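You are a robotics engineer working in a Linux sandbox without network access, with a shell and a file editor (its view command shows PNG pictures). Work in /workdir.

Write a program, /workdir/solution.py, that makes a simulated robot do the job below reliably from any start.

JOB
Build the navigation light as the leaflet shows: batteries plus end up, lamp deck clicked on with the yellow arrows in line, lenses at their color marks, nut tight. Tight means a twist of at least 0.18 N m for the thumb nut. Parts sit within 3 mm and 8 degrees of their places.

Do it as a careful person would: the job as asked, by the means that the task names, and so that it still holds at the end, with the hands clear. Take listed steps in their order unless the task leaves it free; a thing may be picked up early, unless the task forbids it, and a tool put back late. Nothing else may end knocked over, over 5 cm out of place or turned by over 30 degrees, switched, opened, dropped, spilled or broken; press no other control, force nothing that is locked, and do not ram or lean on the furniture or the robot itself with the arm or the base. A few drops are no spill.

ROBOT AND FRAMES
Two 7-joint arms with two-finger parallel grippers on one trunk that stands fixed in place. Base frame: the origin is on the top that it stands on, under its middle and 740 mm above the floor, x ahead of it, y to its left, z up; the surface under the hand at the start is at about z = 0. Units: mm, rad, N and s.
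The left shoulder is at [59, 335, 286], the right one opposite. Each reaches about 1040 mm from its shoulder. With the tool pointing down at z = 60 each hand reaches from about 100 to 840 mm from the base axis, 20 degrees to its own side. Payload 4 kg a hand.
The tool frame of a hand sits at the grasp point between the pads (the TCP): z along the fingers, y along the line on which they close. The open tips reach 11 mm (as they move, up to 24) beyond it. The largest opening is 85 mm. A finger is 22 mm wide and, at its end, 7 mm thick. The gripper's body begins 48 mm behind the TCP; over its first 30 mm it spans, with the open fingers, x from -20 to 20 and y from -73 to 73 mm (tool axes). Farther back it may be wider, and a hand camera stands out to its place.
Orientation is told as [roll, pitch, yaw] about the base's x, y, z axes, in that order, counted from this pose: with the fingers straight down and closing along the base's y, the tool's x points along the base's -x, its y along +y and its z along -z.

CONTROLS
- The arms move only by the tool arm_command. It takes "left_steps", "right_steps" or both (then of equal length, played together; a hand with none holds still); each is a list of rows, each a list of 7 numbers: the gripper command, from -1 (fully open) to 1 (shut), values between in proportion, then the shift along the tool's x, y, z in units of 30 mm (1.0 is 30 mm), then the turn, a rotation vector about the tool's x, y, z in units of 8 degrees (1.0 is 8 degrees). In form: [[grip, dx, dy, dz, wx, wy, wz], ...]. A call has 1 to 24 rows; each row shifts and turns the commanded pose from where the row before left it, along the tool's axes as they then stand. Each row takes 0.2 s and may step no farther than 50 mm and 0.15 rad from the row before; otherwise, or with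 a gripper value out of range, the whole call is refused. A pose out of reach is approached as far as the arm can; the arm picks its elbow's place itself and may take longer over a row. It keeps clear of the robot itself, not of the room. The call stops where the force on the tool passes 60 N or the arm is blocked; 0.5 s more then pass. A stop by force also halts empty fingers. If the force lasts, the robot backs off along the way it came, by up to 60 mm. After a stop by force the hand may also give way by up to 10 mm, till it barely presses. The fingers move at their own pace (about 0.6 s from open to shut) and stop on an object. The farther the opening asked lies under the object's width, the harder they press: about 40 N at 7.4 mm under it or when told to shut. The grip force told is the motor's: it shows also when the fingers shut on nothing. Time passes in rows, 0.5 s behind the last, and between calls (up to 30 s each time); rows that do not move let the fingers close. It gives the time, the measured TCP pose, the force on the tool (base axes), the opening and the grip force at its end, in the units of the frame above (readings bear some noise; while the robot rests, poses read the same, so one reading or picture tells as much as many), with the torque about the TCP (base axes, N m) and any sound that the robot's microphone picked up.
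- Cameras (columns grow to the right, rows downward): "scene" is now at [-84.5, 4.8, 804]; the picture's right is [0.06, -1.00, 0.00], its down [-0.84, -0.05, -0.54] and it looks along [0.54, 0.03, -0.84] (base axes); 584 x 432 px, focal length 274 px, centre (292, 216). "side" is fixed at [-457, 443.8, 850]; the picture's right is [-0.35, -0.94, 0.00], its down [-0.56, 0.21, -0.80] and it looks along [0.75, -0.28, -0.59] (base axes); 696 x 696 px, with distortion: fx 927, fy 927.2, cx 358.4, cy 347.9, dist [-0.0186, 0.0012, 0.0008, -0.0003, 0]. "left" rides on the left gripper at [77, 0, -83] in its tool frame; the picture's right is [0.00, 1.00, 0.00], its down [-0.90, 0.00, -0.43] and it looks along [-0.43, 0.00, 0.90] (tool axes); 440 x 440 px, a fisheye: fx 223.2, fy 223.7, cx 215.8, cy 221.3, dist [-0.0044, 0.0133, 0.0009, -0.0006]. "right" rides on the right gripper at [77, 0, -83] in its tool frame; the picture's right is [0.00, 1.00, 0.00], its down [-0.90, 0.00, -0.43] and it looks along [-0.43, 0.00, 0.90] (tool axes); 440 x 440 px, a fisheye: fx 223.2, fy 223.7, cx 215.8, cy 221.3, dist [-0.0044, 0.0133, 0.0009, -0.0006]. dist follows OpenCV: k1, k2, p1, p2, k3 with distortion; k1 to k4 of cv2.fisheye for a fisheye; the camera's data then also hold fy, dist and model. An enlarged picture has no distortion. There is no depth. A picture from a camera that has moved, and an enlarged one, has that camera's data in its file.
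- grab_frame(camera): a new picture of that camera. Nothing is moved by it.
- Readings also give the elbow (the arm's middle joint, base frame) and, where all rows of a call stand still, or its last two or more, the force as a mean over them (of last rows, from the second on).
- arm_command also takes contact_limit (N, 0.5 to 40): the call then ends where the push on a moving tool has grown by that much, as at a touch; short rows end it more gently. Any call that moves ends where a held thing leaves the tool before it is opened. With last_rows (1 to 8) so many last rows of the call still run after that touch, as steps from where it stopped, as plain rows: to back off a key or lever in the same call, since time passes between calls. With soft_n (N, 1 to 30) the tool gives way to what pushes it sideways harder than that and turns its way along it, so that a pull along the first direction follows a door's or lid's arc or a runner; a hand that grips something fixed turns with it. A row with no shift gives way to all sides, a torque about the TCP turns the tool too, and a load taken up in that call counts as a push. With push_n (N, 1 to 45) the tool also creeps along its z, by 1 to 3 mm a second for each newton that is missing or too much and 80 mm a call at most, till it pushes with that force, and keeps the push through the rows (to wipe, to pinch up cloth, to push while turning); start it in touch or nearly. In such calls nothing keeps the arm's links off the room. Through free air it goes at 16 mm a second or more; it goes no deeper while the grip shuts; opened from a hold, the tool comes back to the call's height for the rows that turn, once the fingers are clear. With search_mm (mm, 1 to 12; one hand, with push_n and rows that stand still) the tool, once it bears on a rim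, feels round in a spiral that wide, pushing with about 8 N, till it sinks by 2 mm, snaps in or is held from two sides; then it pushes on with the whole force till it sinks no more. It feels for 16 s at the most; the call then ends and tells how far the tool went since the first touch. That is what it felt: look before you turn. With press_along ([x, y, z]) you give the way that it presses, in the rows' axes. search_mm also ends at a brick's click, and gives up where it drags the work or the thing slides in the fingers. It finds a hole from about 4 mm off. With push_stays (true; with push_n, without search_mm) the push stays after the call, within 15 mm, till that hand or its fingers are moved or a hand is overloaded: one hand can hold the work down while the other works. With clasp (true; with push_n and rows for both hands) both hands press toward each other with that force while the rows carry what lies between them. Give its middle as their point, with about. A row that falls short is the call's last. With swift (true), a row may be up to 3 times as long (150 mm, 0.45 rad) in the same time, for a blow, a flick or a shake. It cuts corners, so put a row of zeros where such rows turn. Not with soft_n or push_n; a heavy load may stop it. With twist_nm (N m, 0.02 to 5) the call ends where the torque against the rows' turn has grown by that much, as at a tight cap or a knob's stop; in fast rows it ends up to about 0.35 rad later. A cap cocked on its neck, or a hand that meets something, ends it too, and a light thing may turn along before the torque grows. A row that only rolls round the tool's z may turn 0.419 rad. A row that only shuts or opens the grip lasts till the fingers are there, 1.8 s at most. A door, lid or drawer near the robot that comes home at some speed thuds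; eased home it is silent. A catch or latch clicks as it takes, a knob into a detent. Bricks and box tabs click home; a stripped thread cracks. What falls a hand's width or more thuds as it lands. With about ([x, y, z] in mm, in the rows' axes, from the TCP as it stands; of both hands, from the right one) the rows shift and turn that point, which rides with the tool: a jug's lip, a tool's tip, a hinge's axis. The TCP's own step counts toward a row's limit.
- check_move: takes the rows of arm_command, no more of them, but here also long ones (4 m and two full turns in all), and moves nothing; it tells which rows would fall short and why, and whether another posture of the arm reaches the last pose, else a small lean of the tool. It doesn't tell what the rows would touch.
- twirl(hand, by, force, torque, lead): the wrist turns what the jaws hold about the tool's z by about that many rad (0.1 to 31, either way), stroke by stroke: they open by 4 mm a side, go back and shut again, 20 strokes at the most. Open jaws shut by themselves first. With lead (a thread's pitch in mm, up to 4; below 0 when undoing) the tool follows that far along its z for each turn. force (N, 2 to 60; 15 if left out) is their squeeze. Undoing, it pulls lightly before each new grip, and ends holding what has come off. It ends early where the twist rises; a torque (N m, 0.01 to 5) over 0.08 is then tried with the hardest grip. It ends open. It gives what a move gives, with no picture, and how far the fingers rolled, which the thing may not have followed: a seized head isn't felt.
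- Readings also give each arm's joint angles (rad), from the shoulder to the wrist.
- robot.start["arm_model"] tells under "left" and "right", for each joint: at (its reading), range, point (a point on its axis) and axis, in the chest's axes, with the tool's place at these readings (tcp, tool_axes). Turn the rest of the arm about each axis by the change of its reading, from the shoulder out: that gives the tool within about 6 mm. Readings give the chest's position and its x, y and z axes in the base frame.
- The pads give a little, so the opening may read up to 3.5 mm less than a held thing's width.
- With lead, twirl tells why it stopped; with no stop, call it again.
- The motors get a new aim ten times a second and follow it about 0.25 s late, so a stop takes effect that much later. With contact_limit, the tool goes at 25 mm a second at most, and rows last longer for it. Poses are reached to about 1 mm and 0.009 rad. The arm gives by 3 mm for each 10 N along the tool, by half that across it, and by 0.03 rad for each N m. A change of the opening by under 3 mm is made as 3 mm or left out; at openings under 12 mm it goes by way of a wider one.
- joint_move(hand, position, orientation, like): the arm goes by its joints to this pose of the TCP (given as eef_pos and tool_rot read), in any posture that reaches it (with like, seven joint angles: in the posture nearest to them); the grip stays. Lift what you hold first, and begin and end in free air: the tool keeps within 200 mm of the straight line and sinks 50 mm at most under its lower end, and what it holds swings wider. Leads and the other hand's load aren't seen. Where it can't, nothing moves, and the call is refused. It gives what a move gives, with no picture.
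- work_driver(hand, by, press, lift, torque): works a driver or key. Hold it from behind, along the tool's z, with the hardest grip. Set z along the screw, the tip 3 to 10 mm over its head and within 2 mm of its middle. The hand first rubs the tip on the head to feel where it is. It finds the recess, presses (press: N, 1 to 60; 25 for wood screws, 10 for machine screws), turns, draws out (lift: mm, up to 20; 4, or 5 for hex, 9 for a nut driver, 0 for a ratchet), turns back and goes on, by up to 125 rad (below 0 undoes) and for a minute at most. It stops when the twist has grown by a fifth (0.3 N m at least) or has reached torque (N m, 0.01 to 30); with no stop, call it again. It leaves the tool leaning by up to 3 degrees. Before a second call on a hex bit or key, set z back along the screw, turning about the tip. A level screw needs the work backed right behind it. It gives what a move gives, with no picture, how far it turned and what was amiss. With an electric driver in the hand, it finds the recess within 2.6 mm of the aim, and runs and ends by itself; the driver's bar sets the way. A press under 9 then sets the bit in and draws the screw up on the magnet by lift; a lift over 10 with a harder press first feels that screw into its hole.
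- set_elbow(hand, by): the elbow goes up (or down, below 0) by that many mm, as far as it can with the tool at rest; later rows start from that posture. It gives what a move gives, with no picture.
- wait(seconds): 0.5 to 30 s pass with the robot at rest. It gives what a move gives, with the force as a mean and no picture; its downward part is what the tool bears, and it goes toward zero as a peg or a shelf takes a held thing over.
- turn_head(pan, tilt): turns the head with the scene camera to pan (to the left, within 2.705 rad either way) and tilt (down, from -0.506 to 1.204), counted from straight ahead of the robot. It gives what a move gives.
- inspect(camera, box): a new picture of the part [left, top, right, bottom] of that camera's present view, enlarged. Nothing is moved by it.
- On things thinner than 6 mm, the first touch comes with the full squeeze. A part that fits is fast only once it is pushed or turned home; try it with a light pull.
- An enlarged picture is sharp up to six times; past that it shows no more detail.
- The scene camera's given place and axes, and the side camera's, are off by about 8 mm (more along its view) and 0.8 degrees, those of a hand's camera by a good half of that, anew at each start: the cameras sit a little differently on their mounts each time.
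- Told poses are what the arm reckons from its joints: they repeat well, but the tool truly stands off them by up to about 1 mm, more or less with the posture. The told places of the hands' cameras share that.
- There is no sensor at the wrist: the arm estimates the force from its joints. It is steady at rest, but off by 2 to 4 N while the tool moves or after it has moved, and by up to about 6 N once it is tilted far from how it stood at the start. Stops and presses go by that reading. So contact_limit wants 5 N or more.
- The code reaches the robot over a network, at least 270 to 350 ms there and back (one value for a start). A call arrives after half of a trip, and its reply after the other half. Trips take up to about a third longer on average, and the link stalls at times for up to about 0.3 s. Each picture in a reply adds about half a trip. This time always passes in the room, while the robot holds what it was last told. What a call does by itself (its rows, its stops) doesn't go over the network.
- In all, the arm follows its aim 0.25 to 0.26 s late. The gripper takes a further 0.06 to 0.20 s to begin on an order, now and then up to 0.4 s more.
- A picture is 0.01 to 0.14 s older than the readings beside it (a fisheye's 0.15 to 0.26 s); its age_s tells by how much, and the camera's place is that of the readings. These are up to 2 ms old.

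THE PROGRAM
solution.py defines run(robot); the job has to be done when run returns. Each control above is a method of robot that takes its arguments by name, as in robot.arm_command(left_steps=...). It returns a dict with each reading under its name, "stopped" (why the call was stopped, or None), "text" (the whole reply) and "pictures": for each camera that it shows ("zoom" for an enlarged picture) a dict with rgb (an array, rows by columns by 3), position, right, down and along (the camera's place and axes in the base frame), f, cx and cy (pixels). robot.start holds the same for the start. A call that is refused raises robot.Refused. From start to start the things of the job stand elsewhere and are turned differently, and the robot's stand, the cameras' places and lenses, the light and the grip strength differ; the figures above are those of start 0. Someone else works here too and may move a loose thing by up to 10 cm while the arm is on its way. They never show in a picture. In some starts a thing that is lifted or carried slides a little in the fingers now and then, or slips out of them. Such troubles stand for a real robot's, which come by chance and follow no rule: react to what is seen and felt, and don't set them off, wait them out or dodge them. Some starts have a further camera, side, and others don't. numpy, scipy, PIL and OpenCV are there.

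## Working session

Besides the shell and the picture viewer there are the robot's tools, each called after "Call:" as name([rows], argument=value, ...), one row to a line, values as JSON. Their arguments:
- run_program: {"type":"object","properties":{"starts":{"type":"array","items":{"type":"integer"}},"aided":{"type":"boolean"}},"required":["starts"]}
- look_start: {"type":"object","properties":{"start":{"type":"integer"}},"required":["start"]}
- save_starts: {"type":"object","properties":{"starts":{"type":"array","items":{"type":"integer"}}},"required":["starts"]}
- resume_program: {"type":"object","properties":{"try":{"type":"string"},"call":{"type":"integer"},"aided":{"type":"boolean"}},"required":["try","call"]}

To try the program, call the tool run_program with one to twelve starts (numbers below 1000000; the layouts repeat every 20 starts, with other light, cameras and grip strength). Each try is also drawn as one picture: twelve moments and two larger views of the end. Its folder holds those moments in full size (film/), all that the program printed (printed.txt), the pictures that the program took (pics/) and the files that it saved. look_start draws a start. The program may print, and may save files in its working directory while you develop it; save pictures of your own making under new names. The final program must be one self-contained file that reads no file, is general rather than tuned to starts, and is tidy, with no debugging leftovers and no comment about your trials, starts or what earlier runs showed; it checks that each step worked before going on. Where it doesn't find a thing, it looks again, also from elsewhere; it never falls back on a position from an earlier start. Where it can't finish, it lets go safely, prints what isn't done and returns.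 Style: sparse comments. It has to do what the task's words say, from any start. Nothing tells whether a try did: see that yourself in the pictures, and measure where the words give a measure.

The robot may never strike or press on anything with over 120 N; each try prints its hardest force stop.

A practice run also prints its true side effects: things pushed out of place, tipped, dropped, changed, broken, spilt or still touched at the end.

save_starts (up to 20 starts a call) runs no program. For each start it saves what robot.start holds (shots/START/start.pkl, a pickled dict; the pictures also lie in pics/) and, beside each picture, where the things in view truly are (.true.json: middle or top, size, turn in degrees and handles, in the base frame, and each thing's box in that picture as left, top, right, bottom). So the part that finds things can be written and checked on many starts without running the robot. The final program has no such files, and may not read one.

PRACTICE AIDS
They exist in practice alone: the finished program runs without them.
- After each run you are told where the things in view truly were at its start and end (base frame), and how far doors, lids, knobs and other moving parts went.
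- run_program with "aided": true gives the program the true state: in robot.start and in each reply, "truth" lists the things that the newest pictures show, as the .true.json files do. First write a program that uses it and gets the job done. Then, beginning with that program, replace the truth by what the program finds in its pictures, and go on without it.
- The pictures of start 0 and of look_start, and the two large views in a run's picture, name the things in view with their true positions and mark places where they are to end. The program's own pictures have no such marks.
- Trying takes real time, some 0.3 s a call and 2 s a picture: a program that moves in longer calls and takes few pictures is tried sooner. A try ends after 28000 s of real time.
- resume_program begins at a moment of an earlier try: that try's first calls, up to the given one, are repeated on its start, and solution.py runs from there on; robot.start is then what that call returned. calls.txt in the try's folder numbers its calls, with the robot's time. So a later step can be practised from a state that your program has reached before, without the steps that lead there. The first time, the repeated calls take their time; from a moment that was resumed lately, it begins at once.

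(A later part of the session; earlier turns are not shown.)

```bash
cd /workdir; cat src/h_job.py; cat dev/t3.py dev/x_stick.py
```

```text
# ---------------------------------------------------------------- the job

ORDER = [BATTERY] * 4 + [SEAL, DECK, LAMP, *LENSES, LID, NUT]
BEARINGS = dict(zip(LENSES, (np.pi, -0.982, 0.982)))
# Heights of a part's bottom in its seat and where it first meets the light, over the base's or else the deck's bottom.
ON_BASE = {BATTERY: (18, 44), SEAL: (24.2, 44), DECK: (32, 44)}
ON_DECK = {LAMP: (49.2, 104), **dict.fromkeys(LENSES, (42.6, 49.6)), LID: (75.8, 104), NUT: (92, 104)}
LEVELS = {**ON_BASE, **ON_DECK}
SEATED = np.array([2, 2, 3, 0.03, 0.03, 0.1])
# Ways in which the seal ring hangs on the battery holder: shift toward its low side, height, tilt in degrees.
HANGS = ((0, 28, 8), (0, 35, 11), (0.4, 37.5, 15), (1.3, 36, 20), (2, 37, 25), (4.5, 42.5, 11), (4, 40, 19))
PITCH = 1.0
TWIST = 0.38


class Job(Hands):
    def __init__(self, robot):
        super().__init__(robot)
        self.built = []

    def seats(self, shape):
        """Where a part may go, in the frame of the light's base."""
        if shape is BATTERY:
            taken = [seat[:2, 3] for _, seat in self.built]
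            return [shift(*hole, ON_BASE[shape][0]) @ turn(z=heading(hole)) for hole in HOLES
                    if all(np.linalg.norm(hole - other) > 7 for other in taken)]
        if shape in ON_BASE:
            return [shift(z=ON_BASE[shape][0])]
        return [shift(z=ON_BASE[DECK][0] + ON_DECK[shape][0]) @ turn(z=BEARINGS.get(shape, 0))]

    def prepare(self):
        """Finds the parts, sets the hands' cameras right and sees that the base stands within easy reach."""
        for hand in HANDS:
            self.glide(hand, shift(z=430 - self.pose(hand)[2, 3]) @ self.pose(hand), step=45)
        surveyed = self.base.middle if self.base in self.survey() else None
        for hand in HANDS:
            if not any(self.calibrate(hand) for _ in range(3)):
                raise Setback(f"the {hand} hand's camera could not be set right")
            if hand == HANDS[0] and surveyed is not None and np.linalg.norm(self.base.middle - surveyed) < 30:
                self.correct_survey(self.base.middle - surveyed)
        for part in self.parts:
            if part.pose is None and part.shape is not BLOCK:
                self.search(part)

    def awkward(self):
        """Whether some seat is out of easy reach for both hands."""
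        for shape in (BATTERY, SEAL, *LENSES):
            part = Part(shape)
            for seat in self.seats(shape):
                options = [(pose, grasp.pose) for grasp in building_grasps(shape)
                           for pose in spins(self.base.pose @ seat, shape is SEAL)]
                plans = [plan for hand in HANDS for plan in self.landings(hand, part, 14, options, True)]
                if min([plan.cost for plan in plans], default=np.inf) > 1.5:
                    return True
        return False

    def choose(self, part):
        """The move that builds a part in, or else one that brings it nearer to that."""
        move = None
        if tilt(part.pose) < 0.3 and part is not self.base:
            goals = [self.base.pose @ seat for seat in self.seats(part.shape)]
            move = self.best_move(part, self.picks(part, True), goals, True)
        return move or self.shifting_move(part)

    def sight(self, hand):
        """Measures where the light stands; tells whether that is about where it was thought to be."""
        base, before = self.base, self.base.pose
        if not self.measure(base, hand):
            if not self.take_stock([self.picture(hand, base.middle, 200)], [base]):
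                self.search(base)
            return False
        distance, angle = difference(before, base.pose)
        return distance < 12 and (angle < 0.2 or LID in base.shape.pieces)

    def circle_light(self, hand):
        """Takes the hand's camera about a quarter of the way round the light."""
        yaws = heading((self.pose(hand) @ inverse(DOWN))[:, 0]) + np.array([1.2, 1.6, 2.0, -1.6])
        for plan in self.vantage(hand, (*self.base.middle[:2], self.base.top), 90, yaws, [0], 20)[:1]:
            self.start(plan)

    def height(self, part, goal):
        """How far a held part is above its goal."""
        return ((self.pose(part.hand) @ part.in_hand) - goal)[2, 3]

    def push(self, hand, force, **options):
        return self.rows(hand, np.zeros((4, 6)), push_n=force, **options)

    def line_up(self, part, seat):
        """Brings a held part over its seat; gives its goal."""
        for _ in range(4):
            self.carry(part, self.base.pose @ seat, True)
            if self.sight(part.hand):
                break
        else:
            raise Setback("the base does not keep its place")
        if not self.check_grip(part) or tilt(part.pose) > 12 * DEG:
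            raise Setback(f"the {part.name} has shifted in the fingers")
        goal = self.base.pose @ seat
        if self.free_to_spin(part, True):
            goal = spun_like(goal, part.pose)
        self.glide(part.hand, shift(z=self.height(part, goal)) @ goal @ inverse(part.in_hand), step=20)
        return goal

    def lower(self, part, goal, slack=2.5):
        """Lets a held part down into its seat, feeling for it if need be; tells whether it came within slack of it."""
        hand, tool = part.hand, goal @ inverse(part.in_hand)
        bottom, entry = LEVELS[part.shape]
        if not self.glide(hand, shift(z=entry - bottom + 10) @ tool, step=5, contact_limit=9) and part.shape is not DECK:
            return False
        if self.hover(hand, shift(z=entry - bottom + 4) @ tool, 0.45):
            self.glide(hand, shift(z=-self.height(part, goal) - 1) @ self.aim[hand], step=4, contact_limit=7)
        note(f"   {part.name} height {self.height(part, goal):.1f} off {((self.pose(hand) @ part.in_hand) - goal)[:2, 3]}")  # dbg
        self.push(hand, 10)
        if self.height(part, goal) > slack:
            note(f"   {part.name} FEEL at {self.height(part, goal):.1f}")  # dbg
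            self.push(hand, 10, search_mm=2.5)
        note(f"   {part.name} height {self.height(part, goal):.1f} off {((self.pose(hand) @ part.in_hand) - goal)[:2, 3]}")  # dbg
        return -4 < self.height(part, goal) < slack

    def seal_pose(self, hand):
        """How the seal ring lies on the base, in the base's frame; or None."""
        self.sight(hand)
        base, others = self.base.pose, [self.base.body]
        view = self.picture(hand, apply(base, (0, 0, 35)), 48)
        guesses = [shift(z=z) for z in (24.2, 28, 32, 36, 44)]
        guesses += [turn(z=yaw) @ shift(x, 0, z) @ turn(y=pitch * DEG) for yaw in circle(16) for x, z, pitch in HANGS]
        guesses.sort(key=lambda guess: -view.likeness(*view.cover(SEAL, base @ guess, others))[0])
        fits = [fit(SEAL.solids, base @ guess, [view], np.array([2, 2, 3, 0.1, 0.1, 0.01]), 2.7, others) for guess in guesses[:5]]
        pose, quality = max(fits, key=lambda found: found[1])
        ring = Part(SEAL); ring.pose = pose; show(view, [ring], "seal", others); note(f"   seal q{quality:.2f} {P4(inverse(base) @ pose)} {TRUE(self, ring)}")  # dbg
        return inverse(base) @ pose if quality > 0.35 else None

    def press_seal(self, hand, pose):
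        """Pushes the ring down with a fingertip on its high side, drawing that side outward."""
        slope, frame = tilt(pose), turn(z=heading(pose[:2, 2]) + np.pi)
        inner, level = 26.3, 31.5
        if apply(pose, SEAL.hull)[:, 2].max() > 46:
            cells = [x + np.sqrt(49 - max(abs(y) - 11.5, 0) ** 2) for x, y in HOLES @ frame[:2, :2] if abs(y) < 18.5]
            inner, level = max(max(cells) + 1, pose[:3, 3] @ frame[:3, 0] + 24.6 * np.cos(slope) - 8 * np.sin(slope)), 44
        opening, frame = inner + 27, self.base.pose @ frame
        tools = [frame @ shift(inner - opening / 2) @ turn(z=side * np.pi / 2) @ DOWN @ shift(z=-tip_reach(opening)) for side in (-1, 1)]
        for plan in self.plans(hand, [[shift(z=z) @ tool for z in (110, level)] for tool in tools], 0.0, opening, [self.base])[:1]:
            tool = tools[plan.index]
            self.start(plan)
            self.grip(hand, opening)
            if self.hover(hand, shift(z=72) @ tool, 0.45):
                if not self.glide(hand, shift(z=level - 72) @ self.aim[hand], step=3, contact_limit=6):
                    self.glide(hand, shift(*3 * (level > 40) * frame[:3, 0]) @ self.aim[hand], step=0.6, push_n=10)
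                    self.push(hand, 12)
            note("   seal pressed to", self.pose(hand)[2, 3] - tip_reach(opening))  # dbg
            self.glide(hand, shift(z=115) @ tool, step=18)

    def fit_seal(self, part, goal):
        """No finger fits between ring and batteries, so the ring is let go just over them and then pressed home.

        It swings toward the fingers as they open. If it still hangs in the end, the deck's rim presses it.
        """
        hand, tool = part.hand, goal @ inverse(part.in_hand)
        lead = 1.7 * unit((goal - tool)[:2, 3])
        if not self.hover(hand, shift(*lead, self.base.top - 1 - goal[2, 3]) @ tool, 0.3):
            return False
        self.release(part, 45)
        part.lose(self.base.middle)
        for _ in range(6):
            pose = self.seal_pose(hand)
            if pose is None:
                self.circle_light(hand)
                pose = self.seal_pose(hand)
            if pose is None:
                raise Setback("the seal ring missed the base")
            if pose[2, 3] < ON_BASE[SEAL][0] + 2.5 and tilt(pose) < 5 * DEG:
                break
            self.press_seal(hand, pose)
        return True

    def click_deck(self, part, goal):
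        self.heard.clear()
        self.lower(part, goal, 6)
        for force in (22, 34, 45):
            if not self.heard and self.height(part, goal) < 6:
                self.push(part.hand, force)
                note(f"   {part.name} height {self.height(part, goal):.1f} {self.heard}")  # dbg
        return any("snap" in sound or "click" in sound for sound in self.heard)

    def screw_nut(self, part, goal):
        """Runs the nut down its thread, all but the last turn."""
        hand = part.hand
        if not self.lower(part, goal, 9):
            return False
        angle = 2 * np.pi * (self.height(part, goal) - 1) / PITCH
        part.hand, part.pose = None, goal
        for _ in range(3 * (angle > 1)):
            stopped = self.call("twirl", hand=hand, by=angle / 3, lead=PITCH, force=15, torque=0.25)["stopped"]
            self.aim[hand], self.opening[hand] = self.pose(hand), part.width + 13
            if stopped:
                break
        self.tighten(part, hand)
        return True

    def tighten(self, nut, hand):
        """Turns the nut till the twist ends three strokes in a row. Pressing on it keeps the base from turning along."""
        arm, grasp, firm = self.arms[hand], building_grasps(NUT)[0], 0
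        for _ in range(16):
            self.grip(hand, grasp.width + 13)
            self.roll(hand, -1.4 - np.sign(arm.axes[6] @ arm.tool[:3, 2]) * self.joints(hand)[6])
            self.sight(hand)
            nut.pose = spun_like(self.base.pose @ self.seats(NUT)[0], self.pose(hand) @ inverse(grasp.pose))
            self.glide(hand, nut.pose @ grasp.pose @ turn(z=0.1))
            if abs(self.grip(hand, 0.0) - grasp.width) > 3:
                break
            self.push(hand, 16)
            before = self.pose(hand)
            self.roll(hand, 2.3, 0.1, push_n=16, twist_nm=TWIST)
            firm = firm + 1 if difference(before, self.pose(hand))[1] < 1.2 else 0
            note("   stroke", round(difference(before, self.pose(hand))[1], 2), [(t['name'][-4:], t['centre'], t['yaw']) for t in self.state.get('truth') or [] if 'nut' in t['name'] or 'base' in t['name']])  # dbg
            if firm == 3:
                break
        self.grip(hand, grasp.width + 13)
        self.glide(hand, self.pose(hand) @ shift(z=-60), step=15)
        if firm < 3:
            raise Setback("the thumb nut does not get tight")

    def insert(self, part, seat):
        """Puts a held part in its seat and lets go of it."""
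        hand = part.hand
        put = {SEAL: self.fit_seal, DECK: self.click_deck, NUT: self.screw_nut}.get(part.shape, self.lower)
        for _ in range(3):
            if put(part, self.line_up(part, seat)):
                break
            note("MISSED", part.name)  # dbg
            self.back_off(hand)
        else:
            raise Setback(f"the {part.name} does not go into its seat")
        if part.hand:
            self.release(part, 65)

    def confirm(self, part, seat, hand):
        """Sees that a part is in its seat, if need be from other sides."""
        shape = part.shape
        for look in range(3):
            part.pose, part.exact = self.base.pose @ seat, True
            self.sight(hand)
            goal, others = self.base.pose @ seat, [self.base.body]
            view = self.picture(hand, apply(goal, shape.centre), shape.size + 14)
            part.pose, quality = fit(shape.solids, goal, [view], SEATED, 4, others)
            note(f"   confirm {part.name} q{quality:.2f} {P4(inverse(goal) @ part.pose)} {TRUE(self, part)}")  # dbg
            show(view, [part], "confirm", others)  # dbg
            distance, angle = difference(goal, part.pose)
            if quality > 0.33 and distance < 3 and angle < 8 * DEG:
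                return
            if look < 2:
                self.circle_light(hand)
        part.lose(self.base.middle)
        raise Setback(f"the {part.name} is not in its seat")

    def recover(self):
        """Gets the hands clear of the parts, and empty."""
        for hand in HANDS:
            try:
                self.back_off(hand)
                if self.held(hand):
                    self.put_aside(self.held(hand))
            except Setback:
                if self.held(hand):
                    raise

    def build_in(self, shape):
        reason = None
        for _ in range(10):
            try:
                if self.base.pose is None:
                    self.search(self.base)
                part = min((part for part in self.parts if part.shape is shape),
                           key=lambda part: 0 if part.pose is None else np.linalg.norm(part.middle - self.base.middle))
                if not self.built and self.awkward():
                    part = self.base
                move = self.pick(part, lambda: self.choose(part))
                if not move.building:
                    self.set_down(part, move.goal)
                    continue
                seat = min(self.seats(shape), key=lambda seat: difference(self.base.pose @ seat, move.goal)[0])
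                self.insert(part, seat)
                if shape is not SEAL:
                    self.confirm(part, seat, move.hand)
            except Setback as setback:
                note("SETBACK", setback)  # dbg
                reason = setback
                self.recover()
                continue
            self.parts.remove(part)
            self.built.append((shape, seat))
            self.base.shape = BASE.joined(self.built)
            return
        raise Setback(reason or f"the {shape.name} cannot be brought into reach")

    def withdraw(self):
        """Lets go of what is still held, on whatever lies under it, and parks the arms."""
        for hand in HANDS:
            try:
                part = self.held(hand)
                if part:
                    self.glide(hand, shift(z=-apply(part.pose, part.shape.hull)[:, 2].min()) @ self.pose(hand), 5, contact_limit=6)
                    self.release(part)
                self.back_off(hand)
                self.park(hand)
            except Setback as setback:
                print(f"The {hand} arm stays where it is: {setback}.")


def run(robot):
    warnings.simplefilter("ignore")
    job = Job(robot)
    try:
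        job.prepare()
        for shape in ORDER:
            job.build_in(shape)
    except Setback as setback:
        print(f"Not built in: {', '.join(shape.name for shape in ORDER[len(job.built):])}. Why: {setback}.")
    job.withdraw()
from v import *
import re,os
from scipy.optimize import least_squares
MOUNT_SPREAD = np.array([5, 5, 5, 0.012, 0.012, 0.012])
def rough_mount(views, points):
    def misses(guess):
        mount, point = twist(guess[2:] * MOUNT_SPREAD), np.r_[guess[:2], points[0][2]]
        aims = [unit(apply(inverse(view.told @ mount), point)) - unit(apply(inverse(view.pose), seen))
                for view, seen in zip(views, points)]
        return np.r_[150 * np.concatenate(aims), guess[2:]]
    guess = least_squares(misses, np.r_[points[0][:2], np.zeros(6)]).x
    return twist(guess[2:] * MOUNT_SPREAD), guess[:2]
for d in sorted(glob.glob('/workdir/runs/03[23]_*')):
    L=open(d+'/log.txt').read().split('\n'); call=0; done=set()
    for l in L:
        m=re.match(r'  #(\d+)',l)
        if m: call=int(m[1])
        if l.startswith('calibrated'):
            h=l.split()[1]
            if h in done: continue
            done.add(h)
            fs=sorted(f for f in glob.glob(f'{d}/v*_{h}.pkl') if int(os.path.basename(f)[1:4])<=call+1)[-5:]
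            vs=[load(f.split('runs/')[1]) for f in fs]
            t=time.time()
            found=[max(detect(v,BASE),key=lambda g:g[0],default=(0,None)) for v in vs]
            ok=[(v,p) for v,(s,p) in zip(vs,found) if s>.3]
            mount,xy=rough_mount([v for v,p in ok],[apply(p,(0,0,15)) for v,p in ok])
            for v in vs: v.mount=mount
            p0=ok[0][1]; pose=shift(*xy-p0[:2,3])@p0
            pose2,q=fit(BASE.solids,pose,vs,reach=8,mount_spread=MOUNT_SPREAD)
            fits=[fit(BASE.solids,pose2,[v],reach=1.8) for v in vs]
            print(d[-2:],h[0],np.round([s for s,_ in found],2),'q%.2f'%q,'(was',l.split()[2]+')','move %.1f'%difference(pose,pose2)[0],np.round([difference(p,pose2)[0] for p,_ in fits],2),np.round([q for _,q in fits],2),vs[0].mount[:3,3].round(1),(Rotation.from_matrix(vs[0].mount[:3,:3]).as_rotvec()*1000).round(0),'%.1fs'%(time.time()-t))
def tr(job,name):
    return [(t['centre'],t['yaw'],t['tilt']) for t in job.state.get('truth') or [] if name in t['name']]
def run(robot):
    warnings.simplefilter("ignore")
    job=Job(robot); restore(job); h='right'; job.aim[h]=job.pose(h)
    axis=job.base.pose[:3,3]; inward=unit(np.r_[(axis-job.pose(h)[:3,3])[:2],0]); side=np.cross(UP,inward)
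    home=job.pose(h)
    def say(t):
        d=job.pose(h)[:3,3]-home[:3,3]; F=np.array(job.state[h+'_ft_force'])
        print(t,'in %.1f side %.1f z %.1f'%(d@inward,d@side,d[2]),'F %.1f %.1f %.1f'%(F@inward,F@side,F[2]),'w',job.width(h),[t for t in tr(job,'lens') if np.hypot(*(t[0][:2]-axis[:2]))<50],tr(job,'base'))
    job.opening[h]=0; job.rows(h,[np.zeros(6)]); say('start')
    experiment(job,h,home,inward,side,say)
    job.glide(h,shift(z=21)@home,step=5); say('lifted')
    job.grip(h,0); say('shut')
```

```bash
cd /workdir; cat mk.py dev/dbg.py dev/ed.py dev/try.sh dev/last.sh dev/sum.py dev/seg.sh dev/v.py; df -h /workdir | tail -1; du -sh runs
```

```text
#!/usr/bin/env python3
# mk.py [stop N] [resume state.pkl] [extra file] | final
import sys,glob,base64,py_compile,re
a=sys.argv[1:]; src=''.join(open(f).read() for f in sorted(glob.glob('/workdir/src/[a-h]_*.py')))
if a==['final']:
    src=''.join(l for l in src.splitlines(True) if not l.rstrip().endswith('# dbg'))
else:
    o=dict(zip(a[::2],a[1::2]))
    src+=open('/workdir/dev/dbg.py').read()+f"\nSTOP={o.get('stop')}\nRESUME={base64.b64encode(open(o['resume'],'rb').read()) if 'resume' in o else None!r}\n"
    if 'extra' in o: src+=open(o['extra']).read()
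open('/workdir/solution.py','w').write(src); py_compile.compile('/workdir/solution.py',doraise=True)


import time as _time
_T0=_time.time()
np.set_printoptions(precision=2,suppress=True,linewidth=200)
def note(*a):
    with open('log.txt','a') as f: print(*a,file=f)
def P4(T):
    return 'None' if T is None else '(%.1f %.1f %.1f|y%.1f t%.1f)'%(*T[:3,3],heading(T[:3,0])/DEG,tilt(T)/DEG)
def REL(frame,a,b):
    d=inverse(frame)@b@inverse(a)@frame
    return '[%.1f %.1f %.1f|%.1f %.1f %.1f]'%(*d[:3,3],*Rotation.from_matrix(d[:3,:3]).as_rotvec()/DEG)
def TRUE(rig,part):
    tr=[t for t in rig.state.get('truth') or [] if t['name'].replace('light ','').replace(' segment','') in part.name]
    if not tr: return ''
    t=min(tr,key=lambda t:np.linalg.norm(part.middle-t['centre']))
    return f"TRUE d{np.round(part.middle-t['centre'],1)} y{t['yaw']} t{t['tilt']}"
CALLS=[0]
def note_call(rig,control,a,r):
    CALLS[0]+=1
    if control in('inspect','grab_frame','turn_head'): return
    h=a.get('hand') or ('left' if 'left_steps' in a else 'right' if 'right_steps' in a else getattr(rig,'_h','right')); rig._h=h
    t=rig.state
    extra=[l for l in r['text'].split('\n') if not l.startswith(('left_','right_','chest','head','clock','left joints','right joints','stopped in','truth'))]
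    o={k:v for k,v in a.items() if k not in('left_steps','right_steps','hand','position','orientation','like')}
    note(f"  #{CALLS[0]} [{t['clock']}] {control[:5]} {h[0]} {o or ''} p{t[h+'_eef_pos']} r{t[h+'_tool_rot']} F{t[h+'_ft_force']} Tz{t[h+'_torque'][2]} w{t[h+'_grip_width']}/{t[h+'_grip_force']}",'STOP:'+r['stopped'][:110] if r['stopped'] else '',' | '.join(extra)[:400])
def show(view,parts,what,others=()):
    s=1.5
    im=cv2.resize(np.ascontiguousarray(view.rgb[...,::-1]),None,fx=s,fy=s,interpolation=cv2.INTER_CUBIC)
    for p in parts:
        if p.pose is None: continue
        P,nr,off,st,idl=view.edges(*p.body,[o for o in others if o[1] is not p.pose],.8)
        for u,o,w in zip(view.project(P),off,st/np.maximum(idl,1e-3)):
            cv2.circle(im,tuple(int(x) for x in np.round(((u+.5)*s-.5)*8)),9,(255,255,0) if w>.4 and abs(o)<1.5 else (255,0,255),-1,cv2.LINE_AA,3)
    cv2.imwrite(f'o{view.tag}_{what}.jpg',im)
import pickle as _pickle, base64 as _b64
def save(job):
    d=dict(parts=[(p.name,p.pose,p.exact) for p in job.parts],built=[(s.name,seat) for s,seat in job.built],mounts=job.mounts,tints=job.tints,
           room=(job.room.low,job.room.high,job.room.leaflet),opening=job.opening,aim=job.aim,calls=CALLS[0],model=MODEL0[0],
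           frames={k:{kk:(vv.shape if kk=='rgb' else vv) for kk,vv in f.items()} for k,f in job.frames.items()})
    _pickle.dump(d,open(f'state_{CALLS[0]:03d}.pkl','wb')); note('STATE',CALLS[0],len(job.built))
MODEL0=[None]
_init=Rig.__init__
def _patched(self,robot):
    if RESUME:
        d=_pickle.loads(_b64.b64decode(RESUME)); robot.start['arm_model']=d['model']; robot.start.setdefault('pictures',{})
    MODEL0[0]=robot.start['arm_model']; _init(self,robot)
Rig.__init__=_patched
def restore(job):
    d=_pickle.loads(_b64.b64decode(RESUME)); by={s.name:s for s in SHAPES}
    job.parts=[]
    for n,pose,sh in d['parts']:
        p=Part(by[n]); p.pose,p.exact=pose,sh; job.parts.append(p)
        if n=='base': job.base=p
    job.built=[(by[n],seat) for n,seat in d['built']]
    if job.built: job.base.shape=BASE.joined(job.built)
    job.mounts,job.tints,job.opening,job.aim=d['mounts'],d['tints'],d['opening'],d['aim']; CALLS[0]=d['calls']
    job.room.low,job.room.high,job.room.leaflet=d['room']
    job.frames={k:{kk:(np.zeros(vv,'u1') if kk=='rgb' else vv) for kk,vv in f.items()} for k,f in d['frames'].items()}
def keep(rig,view,frame):
    c=view.camera
    _pickle.dump(dict(frame={**frame,'rgb':cv2.imencode('.png',frame['rgb'])[1]},mount=view.mount,tint=rig.tints[c],tool=rig.pose(c) if c in HANDS else None,width=rig.width(c) if c in HANDS else None,
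        parts=[(p.name,p.pose,p.exact,p.hand) for p in rig.parts],built=[(s.name,x) for s,x in getattr(rig,'built',[])],leaflet=rig.room.leaflet),open(f'v{view.tag}.pkl','wb'))

def run(robot):
    warnings.simplefilter("ignore")
    job = Job(robot)
    try:
        job.prepare() if not RESUME else restore(job)
        for shape in ORDER[len(job.built):STOP]:
            save(job)
            hook(job,shape)
            job.build_in(shape)
        save(job)
        if STOP: return
    except Setback as setback:
        note('GAVE UP',setback); print(f"Not built in: {', '.join(shape.name for shape in ORDER[len(job.built):])}. Why: {setback}.")
    job.withdraw(); note('END',job.state['clock'],round(_time.time()-_T0))
def hook(job,shape): pass
def sub(f,a,b):
    f='/workdir/src/'+f; s=open(f).read(); assert s.count(a)==1,(f,a,s.count(a)); open(f,'w').write(s.replace(a,b))
def between(f,a,b,new):
    f='/workdir/src/'+f; s=open(f).read(); assert s.count(a)==1,(f,a,s.count(a)); i=s.index(a); j=s.index(b,i) if b else len(s); open(f,'w').write(s[:i]+new+s[j:])
A,B,C,D,E,F,G,H='a_base.py b_arm.py c_shape.py d_vision.py e_rig.py f_bench.py g_hands.py h_job.py'.split()
#!/bin/bash
# try.sh state stop extra 'PARAMS'
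cd /workdir; (cat $3; echo; echo "$4") > /tmp/x.py; ./mk.py resume $1 stop $2 extra /tmp/x.py
#!/bin/bash
cd /workdir; d=$(ls -d runs/* | tail -1); grep -v "^  #${1:+\\|$1}" $d/log.txt | cut -c1-210; tail -5 $d/printed.txt
#!/usr/bin/env python3
import sys,re,glob
for d in sorted(sum((glob.glob(f'/workdir/runs/{a}*') for a in sys.argv[1:]),[])):
    L=open(d+'/log.txt').read().split('\n'); out=[]; call=0; strokes=[]; seal=[]; conf=[]; low=[]
    for l in L:
        m=re.match(r'  #(\d+)',l)
        if m:
            call=m[1]
            if 'STOP:' in l and not re.search('changed by as much|torque grew|it sank',l): out.append(f'#{call} '+l.split('STOP:')[1][:130])
            if 'heard' in l and not re.search('snap',l): out.append(f'#{call} '+re.search(r'heard[^|]*',l)[0])
            continue
        if re.match('SETBACK|MISSED|REFUSED|search|GAVE',l) or 'FEEL' in l: out.append(f'#{call} '+l.strip()[:110])
        if l.startswith('pick') and (' False ' in l or float(l.split('cost ')[1].split()[0])>2.5): out.append(f'#{call} '+l[:120])
        if l.startswith('   stroke'):
            y=re.findall(r'\], (-?[\d.]+)\)',l); strokes.append(l.split()[1]+(f'({float(y[0]):.0f},{float(y[1]):.0f})' if len(y)==2 else ''))
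        if l.startswith('   seal q'): seal.append(re.sub(r'.*q([\d.]+) \(\S+ \S+ (\S+)\|\S+ (t[\d.]+).*',r'q\1 z\2 \3',l))
        if l.startswith('   confirm'): conf.append(re.search(r'q([\d.]+)',l)[1][1:])
        if l.startswith('   measure') and float(re.search(r' (\d\.\d\d) ',l)[1])<0.58: low.append(f"#{call} "+' '.join(l.split('(')[0].split()[1:]))
        if l.startswith('   thumb nut height'): strokes.append('h'+l.split()[3])
        if l.startswith('   lamp deck height') and 'snap' in l: seal.append('snap@'+l.split()[3])
    print('==',d.split('/')[-1],L[-2][:30],open(d+'/printed.txt').read()[-200:]); print('  '+'\n  '.join(out)); print('  seal',seal,'\n  nut',' '.join(strokes),'\n  conf',' '.join(conf),'\n  low',low)
#!/bin/bash
# seg.sh RUN FROM TO
awk -v a=$2 -v b=$3 '/^  #/{n=substr($1,2)+0} n>=a && n<=b' /workdir/runs/$1/log.txt | cut -c1-${4:-220}
import sys,json,glob,time; sys.path.insert(0,'/workdir'); import mont
for f in ('a_base','b_arm','c_shape','d_vision'): exec(compile(open(f'/workdir/src/{f}.py').read(),f'/workdir/src/{f}.py','exec'))
np.set_printoptions(precision=2,suppress=True,linewidth=170)
def frame(fn):
    c=json.load(open(fn[:-3]+'json')); c['rgb']=cv2.imread(fn)[...,::-1].copy(); return c
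def M(m): return shift(*m[:3])@turn(*-np.array(m[3:])/1000)
ML=M([-2.79,-2.8,-2.89,-1.49,6.0,-1.3]); MR=M([2.78,-4.68,-3.86,11.82,-2.03,1.88])
def draw(view,items,s=2,others=()):
    im=cv2.resize(view.rgb[...,::-1].copy(),None,fx=s,fy=s,interpolation=cv2.INTER_CUBIC)
    for solids,pose,txt in items:
        P,nr,off,st,idl=view.edges(solids,pose,others,.8)
        uv=view.project(P)
        for u,o,w in zip(uv,off,st/np.maximum(idl,1e-3)):
            cv2.circle(im,tuple(np.round(((u+.5)*s-.5)*8).astype(int)),10,(255,255,0) if w>.4 and abs(o)<1.5 else (255,0,255),-1,cv2.LINE_AA,3)
        if txt and len(uv): cv2.putText(im,txt,tuple((uv.min(0)*s).astype(int)),0,.6,(0,255,255),2)
    return im
import pickle
BY={s.name:s for s in SHAPES}
def load(fn):
    d=pickle.load(open(glob.glob('/workdir/runs/'+fn)[0],'rb')); fr=d['frame']; fr['rgb']=cv2.imdecode(fr['rgb'],1)
    bodies=[(TRUNK,np.eye(4))]+([(LEAFLET,d['leaflet']@turn(x=np.pi/2))] if d['leaflet'] is not None else [])+([(finger_solids(d['width']),d['tool'])] if d['tool'] is not None else [])
    v=View(fr,d['mount'],d['tint'],bodies); v.d=d; v.poses={n:p for n,p,_,_ in d['parts']}; v.built=[(BY[n],x) for n,x in d['built']]; v.light=BASE.joined(v.built) if v.built else BASE
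    return v
/dev/vda        252G  3.5G   78G   5% /
1.9G	runs
```

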